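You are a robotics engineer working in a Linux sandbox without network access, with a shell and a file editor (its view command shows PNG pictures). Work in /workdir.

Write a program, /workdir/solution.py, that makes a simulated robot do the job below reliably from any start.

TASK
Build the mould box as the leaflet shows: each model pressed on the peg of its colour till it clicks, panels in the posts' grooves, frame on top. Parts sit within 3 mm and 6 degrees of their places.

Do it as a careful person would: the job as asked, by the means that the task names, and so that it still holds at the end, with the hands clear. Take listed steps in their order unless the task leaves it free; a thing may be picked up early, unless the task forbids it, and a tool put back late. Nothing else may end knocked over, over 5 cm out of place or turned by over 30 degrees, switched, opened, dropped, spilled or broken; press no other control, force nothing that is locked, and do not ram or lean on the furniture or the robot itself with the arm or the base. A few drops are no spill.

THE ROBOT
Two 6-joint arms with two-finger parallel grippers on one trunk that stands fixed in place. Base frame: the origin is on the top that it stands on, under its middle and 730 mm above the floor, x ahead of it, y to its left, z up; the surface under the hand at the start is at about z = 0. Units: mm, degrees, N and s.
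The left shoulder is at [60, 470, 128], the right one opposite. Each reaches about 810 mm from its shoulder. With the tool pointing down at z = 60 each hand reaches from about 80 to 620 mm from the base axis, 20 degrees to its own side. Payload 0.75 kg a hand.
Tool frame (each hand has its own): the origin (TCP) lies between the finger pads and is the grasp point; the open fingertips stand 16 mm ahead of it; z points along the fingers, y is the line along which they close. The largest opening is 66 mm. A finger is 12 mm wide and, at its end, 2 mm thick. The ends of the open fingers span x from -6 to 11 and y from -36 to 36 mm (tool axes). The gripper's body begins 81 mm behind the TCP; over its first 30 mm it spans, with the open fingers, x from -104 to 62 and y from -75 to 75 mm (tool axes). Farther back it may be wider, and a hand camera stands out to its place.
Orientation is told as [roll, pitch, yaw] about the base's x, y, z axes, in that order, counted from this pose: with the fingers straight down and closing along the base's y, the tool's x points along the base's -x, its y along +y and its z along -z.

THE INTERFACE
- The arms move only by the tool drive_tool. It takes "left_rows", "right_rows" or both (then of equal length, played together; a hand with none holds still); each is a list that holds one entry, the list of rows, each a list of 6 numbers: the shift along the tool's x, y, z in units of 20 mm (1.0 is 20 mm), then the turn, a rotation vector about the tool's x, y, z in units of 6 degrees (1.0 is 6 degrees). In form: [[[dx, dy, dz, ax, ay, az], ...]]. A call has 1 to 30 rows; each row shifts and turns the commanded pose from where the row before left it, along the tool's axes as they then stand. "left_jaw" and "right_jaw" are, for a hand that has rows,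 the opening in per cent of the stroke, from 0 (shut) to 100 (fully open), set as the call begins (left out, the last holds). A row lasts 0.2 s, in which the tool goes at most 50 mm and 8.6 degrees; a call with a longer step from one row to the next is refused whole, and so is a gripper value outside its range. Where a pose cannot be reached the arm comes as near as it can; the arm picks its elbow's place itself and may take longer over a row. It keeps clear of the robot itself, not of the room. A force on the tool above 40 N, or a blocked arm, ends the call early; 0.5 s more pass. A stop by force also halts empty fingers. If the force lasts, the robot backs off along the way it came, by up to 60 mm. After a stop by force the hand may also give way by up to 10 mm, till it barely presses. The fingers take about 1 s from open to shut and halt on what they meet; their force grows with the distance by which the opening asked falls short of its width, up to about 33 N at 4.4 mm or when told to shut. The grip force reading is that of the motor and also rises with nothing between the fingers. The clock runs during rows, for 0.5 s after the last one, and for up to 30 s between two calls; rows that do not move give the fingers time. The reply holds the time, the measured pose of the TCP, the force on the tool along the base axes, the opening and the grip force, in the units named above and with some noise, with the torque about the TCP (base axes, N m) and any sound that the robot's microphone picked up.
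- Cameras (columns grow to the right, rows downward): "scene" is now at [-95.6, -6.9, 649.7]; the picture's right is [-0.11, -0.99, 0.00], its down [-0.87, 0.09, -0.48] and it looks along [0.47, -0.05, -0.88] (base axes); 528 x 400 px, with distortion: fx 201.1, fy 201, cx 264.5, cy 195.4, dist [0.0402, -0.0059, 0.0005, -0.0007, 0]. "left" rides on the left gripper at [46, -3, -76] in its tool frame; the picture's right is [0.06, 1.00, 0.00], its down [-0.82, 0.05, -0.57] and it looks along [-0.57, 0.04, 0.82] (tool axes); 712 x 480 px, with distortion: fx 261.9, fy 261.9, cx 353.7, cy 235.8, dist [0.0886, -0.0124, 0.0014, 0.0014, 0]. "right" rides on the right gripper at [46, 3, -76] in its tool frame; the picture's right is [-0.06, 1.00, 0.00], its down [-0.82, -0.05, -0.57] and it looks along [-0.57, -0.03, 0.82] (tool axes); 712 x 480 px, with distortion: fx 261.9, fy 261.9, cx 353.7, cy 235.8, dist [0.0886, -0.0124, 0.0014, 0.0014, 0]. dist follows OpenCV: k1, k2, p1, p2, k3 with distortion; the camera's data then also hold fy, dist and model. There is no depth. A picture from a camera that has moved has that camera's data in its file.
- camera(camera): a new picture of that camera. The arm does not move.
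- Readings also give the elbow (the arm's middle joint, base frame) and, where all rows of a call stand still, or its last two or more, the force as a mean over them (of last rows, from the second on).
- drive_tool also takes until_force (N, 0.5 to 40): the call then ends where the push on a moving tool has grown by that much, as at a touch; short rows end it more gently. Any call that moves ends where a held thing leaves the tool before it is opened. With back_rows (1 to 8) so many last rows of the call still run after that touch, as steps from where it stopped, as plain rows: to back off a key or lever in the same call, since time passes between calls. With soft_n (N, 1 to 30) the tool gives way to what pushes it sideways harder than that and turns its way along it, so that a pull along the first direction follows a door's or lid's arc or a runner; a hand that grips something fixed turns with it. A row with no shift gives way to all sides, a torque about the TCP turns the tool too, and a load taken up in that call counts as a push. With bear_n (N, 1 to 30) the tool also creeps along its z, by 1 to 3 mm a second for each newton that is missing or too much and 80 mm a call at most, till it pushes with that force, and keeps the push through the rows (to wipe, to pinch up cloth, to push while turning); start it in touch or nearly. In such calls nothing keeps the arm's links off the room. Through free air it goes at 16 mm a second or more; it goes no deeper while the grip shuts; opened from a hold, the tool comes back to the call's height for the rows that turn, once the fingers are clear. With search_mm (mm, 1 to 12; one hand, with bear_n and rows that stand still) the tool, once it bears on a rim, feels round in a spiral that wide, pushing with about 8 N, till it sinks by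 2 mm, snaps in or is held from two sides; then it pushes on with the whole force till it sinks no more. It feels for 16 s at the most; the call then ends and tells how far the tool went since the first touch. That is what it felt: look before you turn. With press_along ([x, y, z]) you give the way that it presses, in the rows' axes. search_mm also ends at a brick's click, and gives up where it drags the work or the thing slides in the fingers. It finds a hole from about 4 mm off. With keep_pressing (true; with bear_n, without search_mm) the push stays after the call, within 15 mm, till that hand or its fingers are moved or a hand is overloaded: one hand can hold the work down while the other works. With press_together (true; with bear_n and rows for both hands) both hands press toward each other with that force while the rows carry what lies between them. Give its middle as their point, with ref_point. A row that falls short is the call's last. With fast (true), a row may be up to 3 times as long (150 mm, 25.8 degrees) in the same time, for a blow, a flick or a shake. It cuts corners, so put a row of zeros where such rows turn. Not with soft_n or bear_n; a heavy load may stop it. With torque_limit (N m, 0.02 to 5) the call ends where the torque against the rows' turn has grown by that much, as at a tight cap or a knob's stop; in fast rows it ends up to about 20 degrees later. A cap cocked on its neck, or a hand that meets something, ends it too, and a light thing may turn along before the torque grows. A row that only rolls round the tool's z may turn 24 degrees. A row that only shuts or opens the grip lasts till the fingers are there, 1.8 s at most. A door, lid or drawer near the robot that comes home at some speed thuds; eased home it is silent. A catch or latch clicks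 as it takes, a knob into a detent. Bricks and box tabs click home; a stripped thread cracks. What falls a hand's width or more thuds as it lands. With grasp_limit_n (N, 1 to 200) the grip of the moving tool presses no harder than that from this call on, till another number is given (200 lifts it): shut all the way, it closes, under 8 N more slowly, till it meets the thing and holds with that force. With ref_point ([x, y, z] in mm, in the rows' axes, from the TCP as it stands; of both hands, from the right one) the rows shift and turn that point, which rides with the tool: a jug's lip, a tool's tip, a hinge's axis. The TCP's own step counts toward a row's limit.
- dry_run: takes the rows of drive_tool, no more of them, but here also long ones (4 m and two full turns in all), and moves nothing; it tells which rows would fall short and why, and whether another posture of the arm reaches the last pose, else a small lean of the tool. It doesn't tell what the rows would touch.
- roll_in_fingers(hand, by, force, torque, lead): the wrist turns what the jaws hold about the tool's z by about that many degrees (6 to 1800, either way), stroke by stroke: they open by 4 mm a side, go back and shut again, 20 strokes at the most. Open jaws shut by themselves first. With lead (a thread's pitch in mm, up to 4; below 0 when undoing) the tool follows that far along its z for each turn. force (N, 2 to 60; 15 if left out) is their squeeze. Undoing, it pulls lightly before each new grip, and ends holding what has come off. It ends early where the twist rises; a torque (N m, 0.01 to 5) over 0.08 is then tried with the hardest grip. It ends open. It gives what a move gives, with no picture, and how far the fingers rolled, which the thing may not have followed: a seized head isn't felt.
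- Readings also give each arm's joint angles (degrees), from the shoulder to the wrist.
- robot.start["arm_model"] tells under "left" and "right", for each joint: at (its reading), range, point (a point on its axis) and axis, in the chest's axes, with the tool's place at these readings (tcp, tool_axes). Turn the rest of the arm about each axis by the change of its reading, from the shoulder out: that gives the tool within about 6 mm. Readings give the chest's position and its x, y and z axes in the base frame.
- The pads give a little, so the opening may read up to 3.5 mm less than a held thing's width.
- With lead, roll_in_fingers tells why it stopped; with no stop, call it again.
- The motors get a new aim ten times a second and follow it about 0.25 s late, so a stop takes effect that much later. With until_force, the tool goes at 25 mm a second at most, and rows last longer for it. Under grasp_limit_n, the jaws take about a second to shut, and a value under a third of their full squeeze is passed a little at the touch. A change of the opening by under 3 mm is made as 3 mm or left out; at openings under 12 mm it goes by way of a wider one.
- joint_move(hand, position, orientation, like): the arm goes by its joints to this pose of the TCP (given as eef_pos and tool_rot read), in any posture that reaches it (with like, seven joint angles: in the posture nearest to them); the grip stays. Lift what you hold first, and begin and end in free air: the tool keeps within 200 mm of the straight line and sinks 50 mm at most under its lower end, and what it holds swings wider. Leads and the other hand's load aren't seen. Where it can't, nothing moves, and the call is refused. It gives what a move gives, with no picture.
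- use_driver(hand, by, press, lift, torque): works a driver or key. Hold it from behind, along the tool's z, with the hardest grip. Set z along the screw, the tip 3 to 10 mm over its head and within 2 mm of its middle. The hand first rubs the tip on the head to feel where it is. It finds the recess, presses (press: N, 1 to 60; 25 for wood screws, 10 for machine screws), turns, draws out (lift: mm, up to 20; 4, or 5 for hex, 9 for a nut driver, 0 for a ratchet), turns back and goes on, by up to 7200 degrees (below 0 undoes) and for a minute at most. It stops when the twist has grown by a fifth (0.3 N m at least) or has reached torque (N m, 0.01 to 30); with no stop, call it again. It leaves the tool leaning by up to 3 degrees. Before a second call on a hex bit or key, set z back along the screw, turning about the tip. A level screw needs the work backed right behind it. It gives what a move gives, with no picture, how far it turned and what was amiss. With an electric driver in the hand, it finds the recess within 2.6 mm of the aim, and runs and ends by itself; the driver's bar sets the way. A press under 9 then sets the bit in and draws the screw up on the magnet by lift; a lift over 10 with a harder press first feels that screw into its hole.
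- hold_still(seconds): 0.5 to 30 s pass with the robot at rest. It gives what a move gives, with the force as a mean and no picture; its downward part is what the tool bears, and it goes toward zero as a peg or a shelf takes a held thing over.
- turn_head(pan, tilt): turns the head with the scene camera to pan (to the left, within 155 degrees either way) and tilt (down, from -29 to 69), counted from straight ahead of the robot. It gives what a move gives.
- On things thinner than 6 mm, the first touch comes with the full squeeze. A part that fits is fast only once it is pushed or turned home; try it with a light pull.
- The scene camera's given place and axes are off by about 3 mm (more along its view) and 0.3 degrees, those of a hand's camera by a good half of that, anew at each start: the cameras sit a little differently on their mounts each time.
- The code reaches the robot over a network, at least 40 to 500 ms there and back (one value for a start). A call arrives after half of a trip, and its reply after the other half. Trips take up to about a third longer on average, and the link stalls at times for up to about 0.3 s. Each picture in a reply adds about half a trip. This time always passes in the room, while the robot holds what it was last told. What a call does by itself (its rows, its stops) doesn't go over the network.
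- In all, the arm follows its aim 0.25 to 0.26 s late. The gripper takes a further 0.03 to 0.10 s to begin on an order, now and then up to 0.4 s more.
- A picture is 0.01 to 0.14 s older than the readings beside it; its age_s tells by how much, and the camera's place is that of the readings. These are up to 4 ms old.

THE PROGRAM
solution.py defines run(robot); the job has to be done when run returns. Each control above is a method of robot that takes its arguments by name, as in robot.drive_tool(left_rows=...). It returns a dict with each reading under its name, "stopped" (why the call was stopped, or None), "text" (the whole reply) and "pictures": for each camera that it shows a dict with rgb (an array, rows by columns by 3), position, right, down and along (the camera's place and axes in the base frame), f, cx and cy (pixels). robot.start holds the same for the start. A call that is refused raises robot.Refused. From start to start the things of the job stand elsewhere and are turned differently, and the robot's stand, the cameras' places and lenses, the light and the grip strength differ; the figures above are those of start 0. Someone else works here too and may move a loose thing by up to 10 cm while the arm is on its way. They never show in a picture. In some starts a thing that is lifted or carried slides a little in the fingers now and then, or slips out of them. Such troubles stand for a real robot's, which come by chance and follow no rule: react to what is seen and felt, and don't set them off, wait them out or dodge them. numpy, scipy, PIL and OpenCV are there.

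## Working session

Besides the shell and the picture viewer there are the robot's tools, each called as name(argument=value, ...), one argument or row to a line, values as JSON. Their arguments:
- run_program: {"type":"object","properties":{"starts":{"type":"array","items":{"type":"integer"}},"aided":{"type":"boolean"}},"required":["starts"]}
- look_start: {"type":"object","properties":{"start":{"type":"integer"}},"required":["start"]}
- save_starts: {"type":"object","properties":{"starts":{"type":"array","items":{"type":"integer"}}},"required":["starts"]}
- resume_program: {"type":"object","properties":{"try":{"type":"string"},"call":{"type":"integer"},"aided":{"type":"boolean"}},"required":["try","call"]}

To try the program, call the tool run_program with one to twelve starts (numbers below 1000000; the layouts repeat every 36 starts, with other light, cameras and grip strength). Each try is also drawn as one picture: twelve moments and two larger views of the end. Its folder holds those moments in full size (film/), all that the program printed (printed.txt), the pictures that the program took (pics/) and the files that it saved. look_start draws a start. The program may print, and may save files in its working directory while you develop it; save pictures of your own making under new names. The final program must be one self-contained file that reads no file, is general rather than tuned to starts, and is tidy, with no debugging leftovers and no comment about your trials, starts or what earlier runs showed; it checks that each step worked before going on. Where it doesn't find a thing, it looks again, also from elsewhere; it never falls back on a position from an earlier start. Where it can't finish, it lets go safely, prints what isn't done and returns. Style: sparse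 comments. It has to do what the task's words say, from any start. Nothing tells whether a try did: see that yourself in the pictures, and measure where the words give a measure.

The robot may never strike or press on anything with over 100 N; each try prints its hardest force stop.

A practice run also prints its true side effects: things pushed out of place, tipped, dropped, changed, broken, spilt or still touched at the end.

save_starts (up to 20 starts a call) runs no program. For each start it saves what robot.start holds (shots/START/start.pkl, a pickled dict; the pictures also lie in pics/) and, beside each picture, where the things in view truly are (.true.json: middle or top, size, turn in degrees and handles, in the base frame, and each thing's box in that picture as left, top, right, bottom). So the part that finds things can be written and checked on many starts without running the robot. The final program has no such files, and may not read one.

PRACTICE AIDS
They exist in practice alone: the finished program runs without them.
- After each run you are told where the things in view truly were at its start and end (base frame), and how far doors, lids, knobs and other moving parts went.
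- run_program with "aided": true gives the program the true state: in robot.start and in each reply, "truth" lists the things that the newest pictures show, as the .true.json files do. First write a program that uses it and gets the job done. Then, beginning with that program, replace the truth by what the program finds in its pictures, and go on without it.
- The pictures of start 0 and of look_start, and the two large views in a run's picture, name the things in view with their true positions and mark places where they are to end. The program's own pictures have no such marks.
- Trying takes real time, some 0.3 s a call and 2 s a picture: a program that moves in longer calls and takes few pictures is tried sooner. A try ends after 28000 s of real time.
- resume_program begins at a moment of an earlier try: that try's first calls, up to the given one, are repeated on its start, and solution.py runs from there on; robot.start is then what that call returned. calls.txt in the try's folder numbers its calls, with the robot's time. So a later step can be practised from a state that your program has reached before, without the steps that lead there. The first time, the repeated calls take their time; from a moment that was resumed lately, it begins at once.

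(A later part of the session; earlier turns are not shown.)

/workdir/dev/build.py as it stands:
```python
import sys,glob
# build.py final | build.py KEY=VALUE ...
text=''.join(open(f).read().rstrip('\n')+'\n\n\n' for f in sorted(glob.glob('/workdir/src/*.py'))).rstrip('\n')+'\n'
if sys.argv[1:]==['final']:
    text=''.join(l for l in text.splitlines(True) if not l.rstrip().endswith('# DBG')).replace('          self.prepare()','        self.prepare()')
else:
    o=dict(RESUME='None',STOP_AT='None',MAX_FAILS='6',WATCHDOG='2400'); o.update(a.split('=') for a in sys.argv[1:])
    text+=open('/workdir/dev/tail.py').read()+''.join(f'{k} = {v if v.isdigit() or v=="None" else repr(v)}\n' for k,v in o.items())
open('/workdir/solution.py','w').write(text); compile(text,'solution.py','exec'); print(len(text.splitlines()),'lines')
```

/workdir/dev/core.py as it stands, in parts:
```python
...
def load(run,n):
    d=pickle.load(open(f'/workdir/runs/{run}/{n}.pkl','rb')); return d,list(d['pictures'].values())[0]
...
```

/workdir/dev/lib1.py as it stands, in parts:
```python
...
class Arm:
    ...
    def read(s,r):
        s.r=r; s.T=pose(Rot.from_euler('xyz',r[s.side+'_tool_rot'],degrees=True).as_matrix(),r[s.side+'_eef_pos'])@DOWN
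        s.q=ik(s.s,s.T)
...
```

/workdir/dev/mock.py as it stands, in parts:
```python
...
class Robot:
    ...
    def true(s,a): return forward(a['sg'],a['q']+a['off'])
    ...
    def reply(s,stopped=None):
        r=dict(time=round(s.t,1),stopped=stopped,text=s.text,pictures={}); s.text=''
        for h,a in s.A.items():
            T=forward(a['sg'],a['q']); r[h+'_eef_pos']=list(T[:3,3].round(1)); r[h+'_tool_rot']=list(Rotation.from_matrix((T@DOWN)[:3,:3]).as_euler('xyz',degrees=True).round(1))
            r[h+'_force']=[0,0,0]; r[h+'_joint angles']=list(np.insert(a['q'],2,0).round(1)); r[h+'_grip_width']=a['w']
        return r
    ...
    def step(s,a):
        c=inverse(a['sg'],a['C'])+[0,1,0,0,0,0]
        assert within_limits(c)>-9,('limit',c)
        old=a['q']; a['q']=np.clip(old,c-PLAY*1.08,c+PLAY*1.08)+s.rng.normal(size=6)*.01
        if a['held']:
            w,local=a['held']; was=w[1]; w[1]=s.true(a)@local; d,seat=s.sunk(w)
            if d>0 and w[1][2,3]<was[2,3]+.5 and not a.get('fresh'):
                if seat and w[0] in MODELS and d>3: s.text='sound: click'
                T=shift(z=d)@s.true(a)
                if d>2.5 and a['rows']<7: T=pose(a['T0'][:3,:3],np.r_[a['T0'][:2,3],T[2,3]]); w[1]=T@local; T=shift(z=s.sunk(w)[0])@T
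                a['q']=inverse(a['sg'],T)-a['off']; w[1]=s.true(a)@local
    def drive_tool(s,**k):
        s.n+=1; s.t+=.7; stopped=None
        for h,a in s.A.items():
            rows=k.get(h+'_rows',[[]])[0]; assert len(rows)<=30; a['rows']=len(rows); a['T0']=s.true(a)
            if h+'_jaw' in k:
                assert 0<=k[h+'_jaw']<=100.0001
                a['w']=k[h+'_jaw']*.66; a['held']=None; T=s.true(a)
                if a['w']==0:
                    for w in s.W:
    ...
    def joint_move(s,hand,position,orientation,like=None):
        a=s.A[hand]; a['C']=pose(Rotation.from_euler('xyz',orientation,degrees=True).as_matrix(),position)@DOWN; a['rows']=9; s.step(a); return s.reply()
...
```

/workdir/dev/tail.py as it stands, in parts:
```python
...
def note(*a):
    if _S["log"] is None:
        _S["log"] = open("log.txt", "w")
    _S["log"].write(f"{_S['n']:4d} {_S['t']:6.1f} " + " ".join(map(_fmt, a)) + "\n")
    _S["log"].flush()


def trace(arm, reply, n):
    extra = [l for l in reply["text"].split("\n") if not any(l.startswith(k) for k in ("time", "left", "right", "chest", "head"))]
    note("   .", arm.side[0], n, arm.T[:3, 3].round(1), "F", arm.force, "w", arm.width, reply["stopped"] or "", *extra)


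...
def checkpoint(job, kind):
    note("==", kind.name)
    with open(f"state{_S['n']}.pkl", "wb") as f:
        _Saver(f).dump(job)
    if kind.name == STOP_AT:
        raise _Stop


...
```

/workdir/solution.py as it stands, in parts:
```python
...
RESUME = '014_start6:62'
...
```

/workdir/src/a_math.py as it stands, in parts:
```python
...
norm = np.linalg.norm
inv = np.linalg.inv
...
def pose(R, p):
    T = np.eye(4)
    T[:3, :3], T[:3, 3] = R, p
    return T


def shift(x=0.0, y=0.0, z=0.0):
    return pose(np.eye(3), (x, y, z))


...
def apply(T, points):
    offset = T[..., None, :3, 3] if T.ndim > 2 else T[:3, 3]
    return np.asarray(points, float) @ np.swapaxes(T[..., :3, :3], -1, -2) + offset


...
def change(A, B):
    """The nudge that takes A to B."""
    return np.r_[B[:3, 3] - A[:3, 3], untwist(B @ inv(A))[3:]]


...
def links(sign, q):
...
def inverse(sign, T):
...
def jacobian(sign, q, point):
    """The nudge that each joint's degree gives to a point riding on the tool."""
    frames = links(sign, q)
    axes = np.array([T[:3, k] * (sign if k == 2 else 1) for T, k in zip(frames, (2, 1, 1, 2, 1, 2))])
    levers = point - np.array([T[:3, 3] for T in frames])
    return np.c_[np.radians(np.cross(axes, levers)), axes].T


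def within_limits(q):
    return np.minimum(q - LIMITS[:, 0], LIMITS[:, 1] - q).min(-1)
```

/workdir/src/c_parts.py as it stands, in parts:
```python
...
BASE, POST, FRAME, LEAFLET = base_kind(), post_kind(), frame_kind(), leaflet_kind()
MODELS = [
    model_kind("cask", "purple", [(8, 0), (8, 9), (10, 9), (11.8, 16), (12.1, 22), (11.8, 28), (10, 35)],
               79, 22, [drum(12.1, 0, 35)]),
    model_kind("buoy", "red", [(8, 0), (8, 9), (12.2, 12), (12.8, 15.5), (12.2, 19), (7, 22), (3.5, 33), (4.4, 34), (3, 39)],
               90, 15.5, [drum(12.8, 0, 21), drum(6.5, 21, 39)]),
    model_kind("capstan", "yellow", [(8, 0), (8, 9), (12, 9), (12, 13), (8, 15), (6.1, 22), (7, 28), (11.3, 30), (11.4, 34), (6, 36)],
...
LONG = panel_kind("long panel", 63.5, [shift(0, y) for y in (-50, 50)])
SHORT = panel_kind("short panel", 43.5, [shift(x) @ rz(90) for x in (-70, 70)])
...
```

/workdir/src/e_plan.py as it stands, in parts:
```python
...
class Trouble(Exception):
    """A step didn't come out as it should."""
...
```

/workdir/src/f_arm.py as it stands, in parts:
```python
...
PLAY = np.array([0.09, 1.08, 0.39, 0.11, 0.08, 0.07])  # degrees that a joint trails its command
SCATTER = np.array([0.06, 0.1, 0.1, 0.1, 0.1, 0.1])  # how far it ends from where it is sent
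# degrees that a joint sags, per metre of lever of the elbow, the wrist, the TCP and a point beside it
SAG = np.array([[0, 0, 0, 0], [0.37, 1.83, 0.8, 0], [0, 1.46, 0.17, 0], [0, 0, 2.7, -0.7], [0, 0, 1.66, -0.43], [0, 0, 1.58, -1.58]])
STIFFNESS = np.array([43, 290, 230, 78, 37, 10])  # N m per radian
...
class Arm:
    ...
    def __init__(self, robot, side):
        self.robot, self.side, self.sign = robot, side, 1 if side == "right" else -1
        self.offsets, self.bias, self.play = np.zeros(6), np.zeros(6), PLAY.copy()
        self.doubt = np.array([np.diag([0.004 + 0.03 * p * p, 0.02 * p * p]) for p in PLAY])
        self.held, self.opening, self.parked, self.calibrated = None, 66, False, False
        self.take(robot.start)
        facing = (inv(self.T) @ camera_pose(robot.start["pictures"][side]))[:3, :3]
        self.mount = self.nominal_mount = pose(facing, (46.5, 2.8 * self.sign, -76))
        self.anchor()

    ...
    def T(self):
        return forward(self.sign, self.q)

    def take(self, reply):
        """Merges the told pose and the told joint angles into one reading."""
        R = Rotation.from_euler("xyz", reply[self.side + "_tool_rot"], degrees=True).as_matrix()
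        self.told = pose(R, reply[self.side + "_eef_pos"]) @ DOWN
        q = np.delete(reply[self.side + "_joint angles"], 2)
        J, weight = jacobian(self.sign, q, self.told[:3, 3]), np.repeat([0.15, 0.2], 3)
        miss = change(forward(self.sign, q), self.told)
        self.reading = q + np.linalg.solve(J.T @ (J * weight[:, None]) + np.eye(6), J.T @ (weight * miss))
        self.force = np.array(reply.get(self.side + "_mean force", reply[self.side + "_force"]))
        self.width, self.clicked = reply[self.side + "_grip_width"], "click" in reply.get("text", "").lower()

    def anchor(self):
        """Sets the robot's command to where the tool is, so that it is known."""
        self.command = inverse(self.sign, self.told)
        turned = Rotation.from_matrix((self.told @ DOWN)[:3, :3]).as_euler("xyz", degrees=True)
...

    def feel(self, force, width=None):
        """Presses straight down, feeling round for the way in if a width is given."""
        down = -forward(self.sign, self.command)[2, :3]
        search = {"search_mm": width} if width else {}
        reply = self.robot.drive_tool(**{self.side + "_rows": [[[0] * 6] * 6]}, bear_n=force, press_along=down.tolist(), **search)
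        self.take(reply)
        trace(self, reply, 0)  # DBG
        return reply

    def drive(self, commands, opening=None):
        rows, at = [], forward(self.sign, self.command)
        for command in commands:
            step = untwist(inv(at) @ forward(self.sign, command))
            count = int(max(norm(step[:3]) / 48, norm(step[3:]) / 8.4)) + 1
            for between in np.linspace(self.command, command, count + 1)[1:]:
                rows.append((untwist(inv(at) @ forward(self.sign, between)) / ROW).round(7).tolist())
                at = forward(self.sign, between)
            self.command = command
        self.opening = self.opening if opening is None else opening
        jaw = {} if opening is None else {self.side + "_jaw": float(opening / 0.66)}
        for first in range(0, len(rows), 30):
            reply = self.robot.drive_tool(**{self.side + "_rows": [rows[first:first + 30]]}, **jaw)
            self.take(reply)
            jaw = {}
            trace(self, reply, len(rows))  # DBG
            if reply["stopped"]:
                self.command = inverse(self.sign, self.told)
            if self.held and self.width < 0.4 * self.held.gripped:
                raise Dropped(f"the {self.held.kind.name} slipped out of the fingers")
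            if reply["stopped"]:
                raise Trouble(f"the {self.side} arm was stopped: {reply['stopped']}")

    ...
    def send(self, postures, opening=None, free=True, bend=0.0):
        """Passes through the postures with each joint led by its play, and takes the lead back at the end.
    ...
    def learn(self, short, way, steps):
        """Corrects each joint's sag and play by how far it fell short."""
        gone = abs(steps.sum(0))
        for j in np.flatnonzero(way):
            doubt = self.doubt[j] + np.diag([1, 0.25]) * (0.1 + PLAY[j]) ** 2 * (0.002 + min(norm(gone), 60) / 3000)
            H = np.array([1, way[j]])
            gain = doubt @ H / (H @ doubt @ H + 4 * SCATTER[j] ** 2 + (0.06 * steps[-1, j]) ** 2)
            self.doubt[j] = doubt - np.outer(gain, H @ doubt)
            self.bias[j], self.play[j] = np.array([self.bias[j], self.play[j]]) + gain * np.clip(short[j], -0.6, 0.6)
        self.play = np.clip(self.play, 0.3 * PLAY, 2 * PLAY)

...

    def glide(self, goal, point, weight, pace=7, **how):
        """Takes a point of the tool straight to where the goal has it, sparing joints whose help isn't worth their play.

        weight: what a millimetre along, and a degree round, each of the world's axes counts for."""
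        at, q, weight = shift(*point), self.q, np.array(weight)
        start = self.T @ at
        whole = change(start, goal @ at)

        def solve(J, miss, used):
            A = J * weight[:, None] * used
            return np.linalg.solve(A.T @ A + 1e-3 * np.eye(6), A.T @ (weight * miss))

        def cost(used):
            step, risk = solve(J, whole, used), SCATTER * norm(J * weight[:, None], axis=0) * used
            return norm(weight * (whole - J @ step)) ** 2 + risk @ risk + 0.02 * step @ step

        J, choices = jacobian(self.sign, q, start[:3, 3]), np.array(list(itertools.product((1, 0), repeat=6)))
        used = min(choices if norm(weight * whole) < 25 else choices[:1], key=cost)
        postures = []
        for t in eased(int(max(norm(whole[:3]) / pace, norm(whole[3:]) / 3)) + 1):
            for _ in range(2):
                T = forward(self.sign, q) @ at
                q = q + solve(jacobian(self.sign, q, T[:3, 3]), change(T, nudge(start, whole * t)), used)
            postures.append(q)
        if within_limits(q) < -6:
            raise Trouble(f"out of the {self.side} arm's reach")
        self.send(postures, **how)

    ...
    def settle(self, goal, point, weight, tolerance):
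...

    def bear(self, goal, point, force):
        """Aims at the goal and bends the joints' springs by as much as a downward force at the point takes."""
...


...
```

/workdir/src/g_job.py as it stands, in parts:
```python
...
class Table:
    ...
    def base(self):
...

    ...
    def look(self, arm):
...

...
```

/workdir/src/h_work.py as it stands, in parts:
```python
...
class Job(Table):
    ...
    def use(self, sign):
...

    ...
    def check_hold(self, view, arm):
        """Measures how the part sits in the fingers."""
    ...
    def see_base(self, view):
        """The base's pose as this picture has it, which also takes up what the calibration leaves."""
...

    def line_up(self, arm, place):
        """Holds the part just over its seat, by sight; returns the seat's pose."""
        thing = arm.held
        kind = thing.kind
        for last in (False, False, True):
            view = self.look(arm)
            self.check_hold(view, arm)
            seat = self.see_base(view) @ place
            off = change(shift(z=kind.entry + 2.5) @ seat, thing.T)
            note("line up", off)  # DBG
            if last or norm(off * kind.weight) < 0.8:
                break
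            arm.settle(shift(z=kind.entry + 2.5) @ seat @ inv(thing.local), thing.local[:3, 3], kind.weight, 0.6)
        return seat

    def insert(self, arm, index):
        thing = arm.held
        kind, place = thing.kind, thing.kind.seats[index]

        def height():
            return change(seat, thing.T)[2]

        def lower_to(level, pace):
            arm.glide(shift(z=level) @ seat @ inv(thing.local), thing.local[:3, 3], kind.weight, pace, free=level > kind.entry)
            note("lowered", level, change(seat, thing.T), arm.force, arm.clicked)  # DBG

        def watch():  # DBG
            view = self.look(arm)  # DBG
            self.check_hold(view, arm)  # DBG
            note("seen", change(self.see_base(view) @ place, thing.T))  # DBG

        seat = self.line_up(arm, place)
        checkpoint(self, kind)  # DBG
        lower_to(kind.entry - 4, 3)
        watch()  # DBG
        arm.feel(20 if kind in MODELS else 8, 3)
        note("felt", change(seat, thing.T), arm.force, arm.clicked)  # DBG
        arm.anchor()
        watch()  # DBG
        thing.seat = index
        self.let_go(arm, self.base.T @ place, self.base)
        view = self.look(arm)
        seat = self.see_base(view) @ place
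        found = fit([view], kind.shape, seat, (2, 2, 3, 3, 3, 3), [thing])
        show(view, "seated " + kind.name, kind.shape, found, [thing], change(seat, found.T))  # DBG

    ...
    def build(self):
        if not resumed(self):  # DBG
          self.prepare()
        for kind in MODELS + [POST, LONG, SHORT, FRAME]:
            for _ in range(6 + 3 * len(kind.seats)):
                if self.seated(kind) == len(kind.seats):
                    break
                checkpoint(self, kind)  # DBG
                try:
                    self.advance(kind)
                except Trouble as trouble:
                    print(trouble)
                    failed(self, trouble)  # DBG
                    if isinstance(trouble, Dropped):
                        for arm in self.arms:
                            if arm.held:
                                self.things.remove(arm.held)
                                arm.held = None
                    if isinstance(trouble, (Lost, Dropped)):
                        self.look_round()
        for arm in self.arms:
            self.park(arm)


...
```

View /workdir/view/b.png

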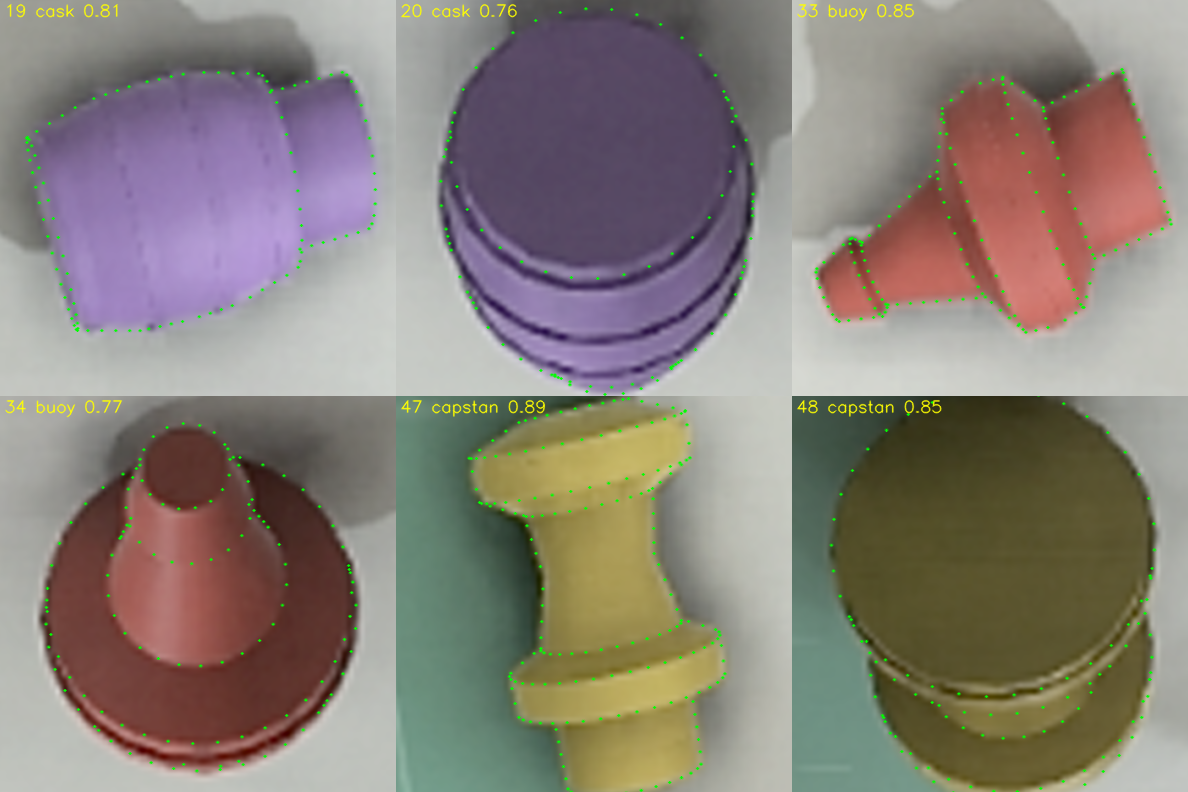

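View /workdir/view/a.png

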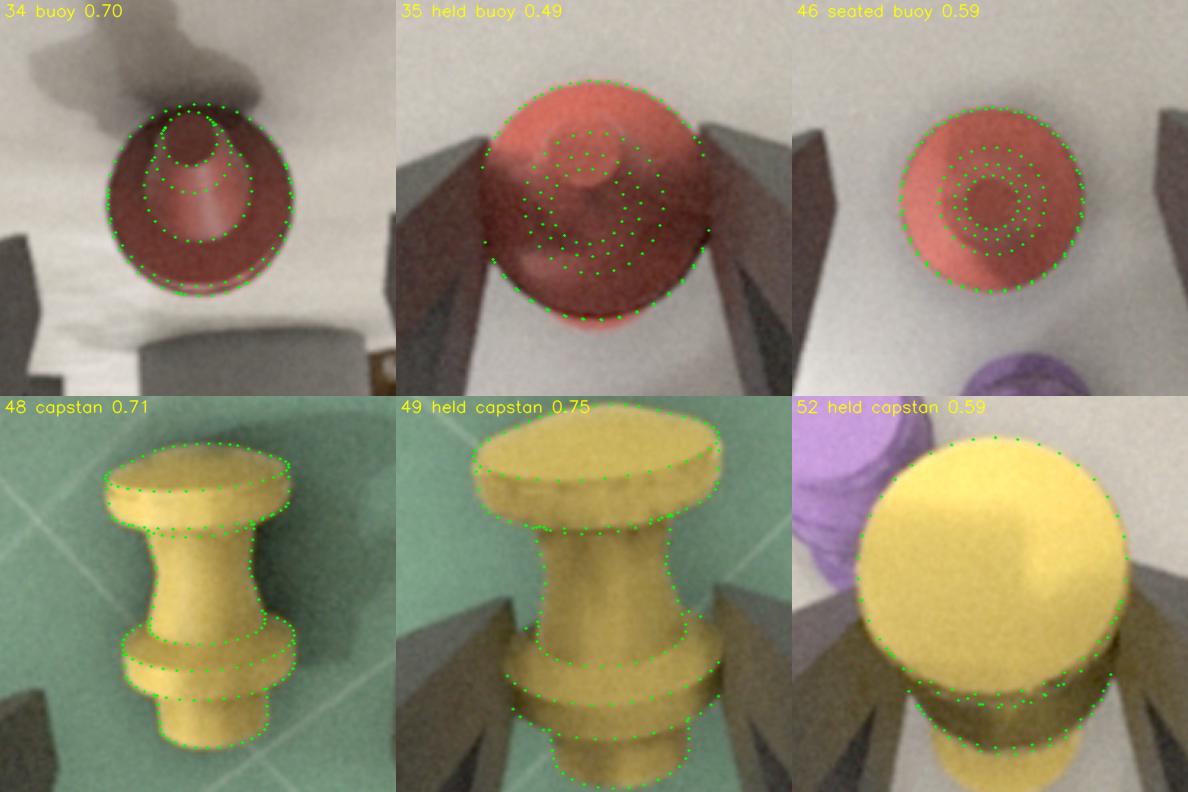

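```bash
cd /workdir && python3 - <<'E'
import json,glob
d=json.load(open(glob.glob('shots/0/pics/*scene.true.json')[0])); d=d if isinstance(d,list) else [v for v in d.values() if isinstance(v,list)][0]
for t in d:
    print({k:v for k,v in t.items() if k not in('box',)})
E
python3 - <<'E'
p='/workdir/src/f_arm.py'; s=open(p).read()
s=s.replace("SCATTER = np.array([0.06, 0.1, 0.1, 0.1, 0.1, 0.1])","SCATTER = np.array([0.06, 0.2, 0.12, 0.1, 0.1, 0.1])")
s=s.replace("4 * SCATTER[j] ** 2 +","(0.08 + SCATTER[j]) ** 2 +")
a=s.index('    def feel('); b=s.index('    def drive(')
s=s[:a]+s[b:]
s=s.replace("def glide(self, goal, point, weight, pace=7, **how):","def glide(self, goal, point, weight, pace=7, rub=0.0, **how):")
s=s.replace('''        weight: what a millimetre along, and a degree round, each of the world's axes counts for."""''','''        weight: what a millimetre along, and a degree round, each of the world's axes counts for.
        rub: the radius of a level spiral, out and back, to go through on arrival."""''')
s=s.replace('''        if within_limits(q) < -6:''','''        angle = self.random.uniform(0, 7)
        for t in np.linspace(0, 1, int(11 * rub) + 1)[1:]:
            radius = rub * np.sin(np.pi * t)
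            angle += 1.2 / max(radius, 1)
            postures.append(q + solve(J, radius * np.array([np.cos(angle), np.sin(angle), 0, 0, 0, 0]), [1, 0, 1, 1, 1, 1]))
        if within_limits(q) < -6:''')
s=s.replace("        self.held, self.opening, self.parked, self.calibrated = None, 66, False, False\n","        self.held, self.opening, self.parked, self.calibrated = None, 66, False, False\n        self.random = np.random.default_rng(0)\n")
s=s.replace('''self.width, self.clicked = reply[self.side + "_grip_width"], "click" in reply.get("text", "").lower()''','''self.width = reply[self.side + "_grip_width"]
        self.clicked |= any(sound in str(reply.get("heard")) for sound in ("snap", "click"))''')
s=s.replace("        self.take(robot.start)\n","        self.clicked = False\n        self.take(robot.start)\n")
s=s.replace('''            if reply["stopped"]:
                self.command = inverse(self.sign, self.told)
''','''            if reply["stopped"]:
                self.command = inverse(self.sign, self.told)
            elif "out of reach" in reply["text"]:
                self.anchor()
                raise Trouble(f"the {self.side} arm can't get there")
''')
open(p,'w').write(s)

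p='/workdir/src/h_work.py'; s=open(p).read()
a=s.index('    def line_up('); b=s.index('        thing.seat = index')
s=s[:a]+'''    def line_up(self, arm, place):
        """Holds the part just over its seat, by sight; returns the seat's pose."""
        thing = arm.held
        kind = thing.kind
        for last in (False, False, True):
            view = self.look(arm)
            self.check_hold(view, arm)
            seat = self.see_base(view) @ place
            over = shift(z=kind.entry + 3) @ seat
            off = change(over, thing.T)
            note("line up", off)  # DBG
            if last or norm(off * kind.weight) < 1.8:
                break
            arm.settle(over @ inv(thing.local), thing.local[:3, 3], kind.weight, 1.2)
        return seat

    def work_in(self, arm, place):
        """Rubs the part round on its seat, pressing lightly, till it sinks in; returns the seat's pose."""
        thing = arm.held
        kind = thing.kind
        weight = np.r_[1, 1, 1, 0.25, 0.25, kind.weight[5]]
        for _ in range(3):
            seat = self.line_up(arm, place)
            checkpoint(self, kind)  # DBG
            depth = -0.5
            for radius in (1.2, 1.8, 2.4, 1.6, 2.0):
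                goal = shift(z=kind.entry - depth - 2.8) @ seat @ inv(thing.local)
                arm.glide(goal, thing.local[:3, 3], weight, 3.5, radius * (depth < 2), free=False)
                depth = max(kind.entry - change(seat, thing.T)[2], -0.5)
                note("rubbed", radius, depth, change(seat, thing.T), arm.force, arm.clicked)  # DBG
                if depth > 3.6:
                    return seat
            arm.glide(shift(z=depth + 4) @ arm.T, thing.local[:3, 3], kind.weight)
        raise Trouble(f"the {kind.name} won't enter its seat")

    def insert(self, arm, index):
        thing = arm.held
        kind, place = thing.kind, thing.kind.seats[index]

        def height():
            return change(seat, thing.T)[2]

        def watch():  # DBG
            view = self.look(arm)  # DBG
            self.check_hold(view, arm)  # DBG
            note("seen", change(self.see_base(view) @ place, thing.T))  # DBG

        arm.clicked = False
        seat = self.work_in(arm, place)
        seat = shift(*change(seat, thing.T)[:2]) @ seat
        arm.glide(shift(z=-1.5) @ seat @ inv(thing.local), thing.local[:3, 3], kind.weight, 6, free=False)
        note("lowered", change(seat, thing.T), arm.force, arm.clicked)  # DBG
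        watch()  # DBG
        for force in (5, 10, 15, 20, 25, 30):
            if arm.clicked or kind not in MODELS and height() < 1.2 and force > 5:
                break
            arm.bear(shift(z=-0.5) @ arm.T, thing.local[:3, 3], force)
            note("bear", force, change(seat, thing.T), arm.force, arm.clicked)  # DBG
        arm.send([arm.q], free=False)
        watch()  # DBG
'''+s[b:]
s=s.replace("        for kind in MODELS + [POST, LONG, SHORT, FRAME]:\n","        for kind in MODELS + [POST, LONG, SHORT, FRAME]:\n            if kind.name.split()[0] in str(SKIP):  # DBG\n                continue  # DBG\n")
open(p,'w').write(s)
p='/workdir/dev/build.py'; s=open(p).read()
s=s.replace("RESUME='None',","RESUME='None',SKIP='None',"); open(p,'w').write(s)
p='/workdir/dev/mock.py'; s=open(p).read()
s=s.replace("r=dict(time=round(s.t,1),stopped=stopped,text=s.text,pictures={})","r=dict(time=round(s.t,1),stopped=stopped,text=s.text,pictures={},heard='snap' if s.text else None)")
s=s.replace("if seat and w[0] in MODELS and d>3: s.text","if seat and w[0] in MODELS and d>2.5: s.text")
open(p,'w').write(s)
p='/workdir/dev/tail.py'; s=open(p).read()
s=s.replace('''if not any(l.startswith(k) for k in ("time", "left", "right", "chest", "head"))]''','''if not any(l.startswith(k) for k in ("time", "left_", "right_", "left joints", "right joints", "chest", "head"))]''')
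open(p,'w').write(s)
E
cd /workdir; sed -n '/def bear/,/^$/p' src/f_arm.py; python3 dev/build.py MAX_FAILS=3 WATCHDOG=1500 && time timeout -s INT 550 python3 dev/mock.py 1; grep -v '   \. ' /tmp/mock1/log.txt | grep -v ' fit ' | tail -30 | cut -c1-220
```

```text
{'name': 'mould base', 'centre': [295.0, -51.0, 12.0], 'size': [190.0, 150.0, 23.0], 'yaw': -107.0, 'tilt': 0, 'foot_top_z': [0.0, 23.0]}
{'name': 'corner post', 'centre': [412.0, 218.0, 36.0], 'size': [22.0, 22.0, 71.0], 'yaw': -131.0, 'tilt': 0, 'foot_top_z': [0.0, 71.0]}
{'name': 'corner post', 'centre': [104.0, 114.0, 36.0], 'size': [22.0, 22.0, 71.0], 'yaw': 111.0, 'tilt': 0, 'foot_top_z': [0.0, 71.0]}
{'name': 'corner post', 'centre': [209.0, 325.0, 36.0], 'size': [22.0, 22.0, 71.0], 'yaw': -107.0, 'tilt': 0, 'foot_top_z': [0.0, 71.0]}
{'name': 'corner post', 'centre': [428.0, 334.0, 36.0], 'size': [22.0, 22.0, 71.0], 'yaw': -104.0, 'tilt': 0, 'foot_top_z': [0.0, 71.0]}
{'name': 'short side panel', 'centre': [246.0, 246.0, 34.0], 'size': [87.0, 5.0, 52.0], 'yaw': -115.0, 'tilt': 0, 'foot_top_z': [8.0, 60.0]}
{'name': 'short side panel', 'centre': [278.0, 231.0, 34.0], 'size': [87.0, 5.0, 52.0], 'yaw': -115.0, 'tilt': 0, 'foot_top_z': [8.0, 60.0]}
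{'name': 'long side panel', 'centre': [311.0, 216.0, 34.0], 'size': [127.0, 5.0, 52.0], 'yaw': -115.0, 'tilt': 0, 'foot_top_z': [8.0, 60.0]}
{'name': 'long side panel', 'centre': [344.0, 201.0, 34.0], 'size': [127.0, 5.0, 52.0], 'yaw': -115.0, 'tilt': 0, 'foot_top_z': [8.0, 60.0]}
{'name': 'tie frame', 'centre': [349.0, -316.0, 6.0], 'size': [164.0, 124.0, 11.0], 'yaw': -82.0, 'tilt': 0, 'foot_top_z': [0.0, 11.0]}
{'name': 'model buoy', 'centre': [184.0, -221.0, 13.0], 'size': [25.0, 25.0, 39.0], 'yaw': 39.0, 'tilt': 90, 'foot_top_z': [0.0, 25.0]}
{'name': 'model cask', 'centre': [149.0, 61.0, 11.0], 'size': [24.0, 24.0, 35.0], 'yaw': 116.0, 'tilt': 79, 'foot_top_z': [-4.0, 26.0]}
{'name': 'model capstan', 'centre': [175.0, -289.0, 12.0], 'size': [24.0, 24.0, 36.0], 'yaw': -34.0, 'tilt': 93, 'foot_top_z': [-1.0, 25.0]}
{'name': 'mould box leaflet', 'centre': [555.0, 44.0, 133.0], 'size': [420.0, 193.0, 265.0], 'yaw': -92.0, 'tilt': 0, 'foot_top_z': [0.0, 265.0]}
{'name': 'slotted block', 'centre': [295.0, 223.0, 11.0], 'size': [72.0, 144.0, 22.0], 'yaw': -115.0, 'tilt': 0, 'foot_top_z': [0.0, 22.0]}
{'name': 'silicone tub', 'centre': [600.0, -320.0, 65.0], 'size': [82.0, 82.0, 130.0], 'yaw': -90.0, 'tilt': 0, 'foot_top_z': [0.0, 130.0]}
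    def bear(self, goal, point, force):
        """Aims at the goal and bends the joints' springs by as much as a downward force at the point takes."""
        J = jacobian(self.sign, self.q, apply(self.T, point))
        bend = np.degrees(-force * np.degrees(J[2]) / 1000 / STIFFNESS)
        self.send([inverse(self.sign, goal)], free=False, bend=bend)

1685 lines
the cask won't enter its seat
the cask won't enter its seat
the cask won't enter its seat
stopped early
calls 131 sim 426.8 real 28 cpu 31
post 130.8; post 318.3; post 272.5; post 263.4; short panel 218.5; short panel 202.2; long panel 225.5; long panel 233.7; frame 231.9; buoy 313.2; cask 11.3; capstan 320.6;  101  312.8 rubbed 1.80 0.05 [0.67 0.7  6.95 0.98 1.   4.84] [0 0 0] False
 103  320.4 rubbed 2.40 -0.33 [1.06 0.26 7.33 0.76 1.18 5.79] [0 0 0] False
 104  325.5 rubbed 1.60 0.21 [0.22 0.4  6.79 1.39 0.88 5.08] [0 0 0] False
 105  331.6 rubbed 2.00 0.23 [0.61 0.47 6.77 1.62 0.78 5.4 ] [0 0 0] False
 106  333.1 !! TROUBLE Trouble the cask won't enter its seat
 106  333.1 == cask
 106  333.1 plan cask 0.58 1 0 [333.6  -51.61  16.  ] lean 36.41 38.00
 108  337.4 line up [ 0.42  0.21 17.92  0.05 -0.12 -0.07]
 110  339.3 line up [ 0.01  0.27  0.76 -0.46 -0.46 -1.15]
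 110  339.3 == cask
 111  343.6 rubbed 1.20 1.07 [ 0.81  0.14  5.93 -0.53 -0.26 -0.01] [0 0 0] False
 112  348.9 rubbed 1.80 0.19 [ 0.68  0.42  6.81  0.77  0.17 -1.43] [0 0 0] False
 113  355.6 rubbed 2.40 0.00 [ 0.55  0.5   7.    1.65  1.12 -2.08] [0 0 0] False
 114  360.5 rubbed 1.60 0.41 [ 0.46  0.47  6.59  1.33  1.64 -0.75] [0 0 0] False
 115  366.4 rubbed 2.00 -0.09 [ 0.74  0.72  7.09  1.46  1.68 -0.07] [0 0 0] False
 117  367.9 line up [ 0.85  0.43  1.16  1.36  1.56 -0.42]
 117  367.9 == cask
 118  372.2 rubbed 1.20 0.16 [ 0.67  0.52  6.84  2.05  1.25 -0.83] [0 0 0] False
 119  377.5 rubbed 1.80 0.10 [0.7  0.55 6.9  1.64 1.92 0.83] [0 0 0] False
 120  384.2 rubbed 2.40 0.08 [0.5  0.51 6.92 1.83 1.93 1.04] [0 0 0] False
 121  389.1 rubbed 1.60 -0.03 [1.23 0.13 7.03 1.78 1.92 1.67] [0 0 0] False
 122  395.2 rubbed 2.00 0.14 [ 0.47  0.72  6.86  0.34 -0.21  4.16] [0 0 0] False
 124  396.7 line up [ 0.51  0.48  0.52  0.15 -0.27  3.69]
 124  396.7 == cask
 125  401.0 rubbed 1.20 0.16 [ 1.02  0.12  6.84 -0.18  0.22  5.33] [0 0 0] False
 126  406.5 rubbed 1.80 0.07 [0.65 0.57 6.93 1.23 0.53 3.66] [0 0 0] False
 128  414.1 rubbed 2.40 -0.36 [1.   0.47 7.36 0.88 1.03 5.21] [0 0 0] False
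 129  419.2 rubbed 1.60 -0.05 [0.67 0.26 7.05 1.32 0.76 4.72] [0 0 0] False
 130  425.3 rubbed 2.00 -0.15 [0.71 0.53 7.15 1.58 0.73 4.98] [0 0 0] False
 131  426.8 !! TROUBLE Trouble the cask won't enter its seat
real	0m29.517s
user	0m29.670s
sys	0m1.308s
```

```bash
cd /workdir && python3 - <<'E'
p='/workdir/dev/mock.py'; s=open(p).read()
a=s.index("        if a['held']:\n            w,local=a['held']; was"); b=s.index("    def drive_tool")
s=s[:a]+'''        if a['held'] and not a.get('fresh'):
            w,local=a['held']; k=w[0]; T=s.true(a)@local; b=s.base[1]
            foot=lambda T:apply(T,k.shape.middle)-[0,0,1]*np.array(k.shape.middle) if k not in MODELS else T[:3,3]
            ds=[foot(T)-foot(b@S) for S in k.seats]; d=min(ds,key=lambda d:norm(d[:2])); fix=np.zeros(3)
            if norm(d[:2])<9 and d[2]<k.entry:
                if norm(d[:2])<.8 and d[2]<k.entry-.3: a['in']=True
                if a.get('in'):
                    fix=-d*[1,1,d[2]<0]
                    if k in MODELS and d[2]<-5: s.text='snap'
                else: fix[2]=k.entry-d[2]
            else:
                a['in']=False; fix[2]=max(0,-apply(T,k.shape.corners)[:,2].min())
            if fix.any(): a['q']=inverse(a['sg'],shift(*fix)@s.true(a))-a['off']
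        if a['held']: a['held'][0][1]=s.true(a)@a['held'][1]
'''+s[b:]
s=s.replace("+[0,1,0,0,0,0]","+[0,1.1,.4,0,0,0]")
open(p,'w').write(s)
E
time timeout -s INT 550 python3 dev/mock.py 1; grep -v '   \. ' /tmp/mock1/log.txt | grep -v ' fit ' | tail -30 | cut -c1-220
```

```text
the cask won't enter its seat
the cask won't enter its seat
the cask won't enter its seat
stopped early
calls 138 sim 441.4 real 29 cpu 32
post 130.8; post 318.3; post 272.5; post 263.4; short panel 218.5; short panel 202.2; long panel 225.5; long panel 233.7; frame 231.9; buoy 313.2; cask 14.1; capstan 320.6;  106  328.5 rubbed 2.40 -0.43 [0.88 0.28 7.43 1.99 1.65 7.9 ] [0 0 0] False
 107  333.8 rubbed 1.60 0.18 [0.74 0.36 6.82 2.22 1.72 8.1 ] [0 0 0] False
 108  340.1 rubbed 2.00 -0.50 [0.69 0.91 9.33 2.06 2.23 9.83] [0 0 0] False
 109  341.6 !! TROUBLE Trouble the cask won't enter its seat
 109  341.6 == cask
 109  341.6 plan cask 0.58 1 0 [333.56 -51.64  16.  ] lean 35.19 38.00
 111  345.9 line up [ 0.78  0.11 18.24  0.15 -0.17  0.04]
 113  347.8 line up [ 0.59 -0.2   0.51 -0.41 -0.36 -1.09]
 113  347.8 == cask
 114  352.1 rubbed 1.20 -0.50 [ 1.02  1.   10.8   0.35 -0.39 -0.48] [0 0 0] False
 115  357.6 rubbed 1.80 -0.50 [ 1.15  1.11 11.64  0.9  -0.43  0.04] [0 0 0] False
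 117  365.4 rubbed 2.40 -0.09 [ 0.56  0.21  7.09  0.95 -0.19  0.65] [0 0 0] False
 118  370.3 rubbed 1.60 -0.50 [0.38 0.56 7.61 1.73 0.98 0.51] [0 0 0] False
 119  376.2 rubbed 2.00 -0.50 [0.88 0.83 9.48 1.89 1.12 1.38] [0 0 0] False
 121  377.7 line up [1.45 0.55 2.94 1.76 1.   0.94]
 123  379.2 line up [ 0.77 -0.2   0.15  0.37 -0.5   2.76]
 123  379.2 == cask
 124  383.5 rubbed 1.20 -0.50 [ 0.95  1.23 11.12  1.21 -0.54  3.37] [0 0 0] False
 125  389.0 rubbed 1.80 -0.50 [1.09 0.71 9.92 0.68 0.37 5.93] [0 0 0] False
 127  396.6 rubbed 2.40 0.11 [0.24 0.34 6.89 0.81 0.57 6.4 ] [0 0 0] False
 128  401.9 rubbed 1.60 -0.29 [0.45 0.58 7.29 1.02 0.44 6.75] [0 0 0] False
 129  408.2 rubbed 2.00 -0.50 [0.71 0.73 8.64 1.08 0.59 7.62] [0 0 0] False
 131  409.7 line up [0.75 0.55 2.28 0.88 0.56 7.31]
 131  409.7 == cask
 132  414.2 rubbed 1.20 -0.50 [1.03 0.26 8.08 0.88 1.06 8.97] [0 0 0] False
 133  420.1 rubbed 1.80 0.14 [0.33 0.21 6.86 1.38 0.95 8.62] [0 0 0] False
 135  427.9 rubbed 2.40 -0.50 [ 0.8   1.29 10.98  1.89  0.86  9.4 ] [0 0 0] False
 136  433.4 rubbed 1.60 -0.50 [ 0.83  0.52  9.36  1.98  1.05 10.43] [0 0 0] False
 137  439.9 rubbed 2.00 -0.50 [ 1.01  0.88 10.6   1.89  1.57 12.36] [0 0 0] False
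 138  441.4 !! TROUBLE Trouble the cask won't enter its seat
real	0m30.902s
user	0m31.319s
sys	0m1.110s
```

```bash
cd /workdir && python3 - <<'E'
p='/workdir/dev/mock.py'; s=open(p).read()
s=s.replace("            if fix.any(): a['q']=inverse(a['sg'],shift(*fix)@s.true(a))-a['off']\n","""            if fix.any():
                J=jacobian(a['sg'],a['q']+a['off'],foot(T))[:3]; C=np.diag(np.array([1,1e-3 if norm(fix)<4 else 1,1,1,1,.1])/STIFFNESS)
                a['q']=a['q']+C@J.T@np.linalg.solve(J@C@J.T,fix)
""")
s=s.replace("        c=inverse(a['sg'],a['C'])+[0,1.1,.4,0,0,0]\n","""        c=inverse(a['sg'],a['C']); _,_,el,_,wr,tl=links(a['sg'],c)
        c=c-(SAG.T*[np.degrees(jacobian(a['sg'],c,T[:3,3])[2])/1000 for T in(el,wr,tl,tl@shift(100))]).sum(0)*1.03
""").replace("PLAY*1.08","PLAY*1.03").replace("if k in MODELS and d[2]<-5: s.text","if k in MODELS and d[2]<-4: s.text")
open(p,'w').write(s)
E
time timeout -s INT 550 python3 dev/mock.py 1; grep -v '   \. ' /tmp/mock1/log.txt | grep -v ' fit ' | tail -30 | cut -c1-220
```

```text
the base isn't where it was
the base isn't where it was
the frame won't enter its seat
stopped early
calls 438 sim 949.4 real 132 cpu 138
post 0.2; post 0.1; post 0.2; post 0.0; short panel 17.1; short panel 17.4; long panel 37.6; long panel 41.8; frame 13.1; buoy 0.6; cask 0.4; capstan 0.9;  400  836.7 spots short panel []
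 400  836.7 world leaflet[583.  14. 137.]-0:-1 base[335. -53.   8.]-142:-1 slotted block[317.   2.  11.]-50:-1 short panel[389.  -9.  42.]-52:-1 short panel[280. -96.  42.]-52:-1 long panel[304. -13.  42.]-142:-1 long pa
 400  836.7 == frame
 400  836.7 plan frame 0.00 1 0 [334.61 -52.6   68.  ] lean 0.00 0.00
 406  846.8 gripped 13 14 [ 0.16 -0.48  0.06 -0.61 -1.22 -0.02]
 409  854.2 line up [-0.74 -1.83 17.25 -0.38 -0.72 -0.68]
 411  856.1 line up [ 0.09 -0.43  0.01  0.1   0.    0.02]
 411  856.1 == frame
 412  860.4 rubbed 1.20 -0.50 [ 0.97  1.53  9.86  0.76 -0.31 -0.03] [0 0 0] False
 413  865.9 rubbed 1.80 -0.50 [ 1.3   1.2   9.84  0.86 -0.24 -0.08] [0 0 0] False
 415  873.5 rubbed 2.40 -0.50 [ 1.6   0.97  9.94  1.02 -0.15 -0.15] [0 0 0] False
 416  878.6 rubbed 1.60 -0.50 [ 1.37  1.04  9.89  1.21  0.21 -0.09] [0 0 0] False
 417  884.7 rubbed 2.00 -0.50 [ 1.98  0.69  9.87  1.35  0.36 -0.23] [0 0 0] False
 419  886.2 line up [ 2.09  0.94  0.97  1.29  0.46 -0.22]
 421  887.7 line up [-0.26  0.02 -0.09  0.24 -0.13  0.03]
 421  887.7 == frame
 422  892.0 rubbed 1.20 -0.50 [ 0.49  1.74  9.84  0.84 -0.4  -0.02] [0 0 0] False
 423  897.5 rubbed 1.80 -0.50 [ 0.88  1.59  9.91  0.9  -0.44 -0.06] [0 0 0] False
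 425  905.1 rubbed 2.40 -0.50 [ 0.84  1.89  9.88  0.98 -0.36 -0.04] [0 0 0] False
 426  910.2 rubbed 1.60 -0.50 [ 1.03  1.62  9.89  1.02 -0.41 -0.07] [0 0 0] False
 427  916.3 rubbed 2.00 -0.50 [ 1.29  1.    9.9   1.03 -0.15 -0.18] [0 0 0] False
 429  917.8 line up [ 1.46  1.13  0.94  0.81  0.01 -0.24]
 431  919.3 line up [-0.11 -0.06  0.52  0.21  0.02 -0.09]
 431  919.3 == frame
 432  923.6 rubbed 1.20 -0.50 [ 0.65  1.58  9.78  0.8  -0.23 -0.18] [0 0 0] False
 433  929.1 rubbed 1.80 -0.50 [ 0.93  1.79  9.85  0.93 -0.33 -0.09] [0 0 0] False
 435  936.7 rubbed 2.40 -0.50 [ 1.33  1.04  9.87  0.95 -0.26 -0.12] [0 0 0] False
 436  941.8 rubbed 1.60 -0.50 [ 1.78  0.93  9.8   1.17 -0.31 -0.05] [0 0 0] False
 437  947.9 rubbed 2.00 -0.50 [ 1.66  1.12  9.8   1.43 -0.15 -0.22] [0 0 0] False
 438  949.4 !! TROUBLE Trouble the frame won't enter its seat
real	2m14.205s
user	2m14.837s
sys	0m3.170s
```

```bash
cd /workdir
python3 dev/build.py MAX_FAILS=4 WATCHDOG=1600
```

```text
1685 lines
```

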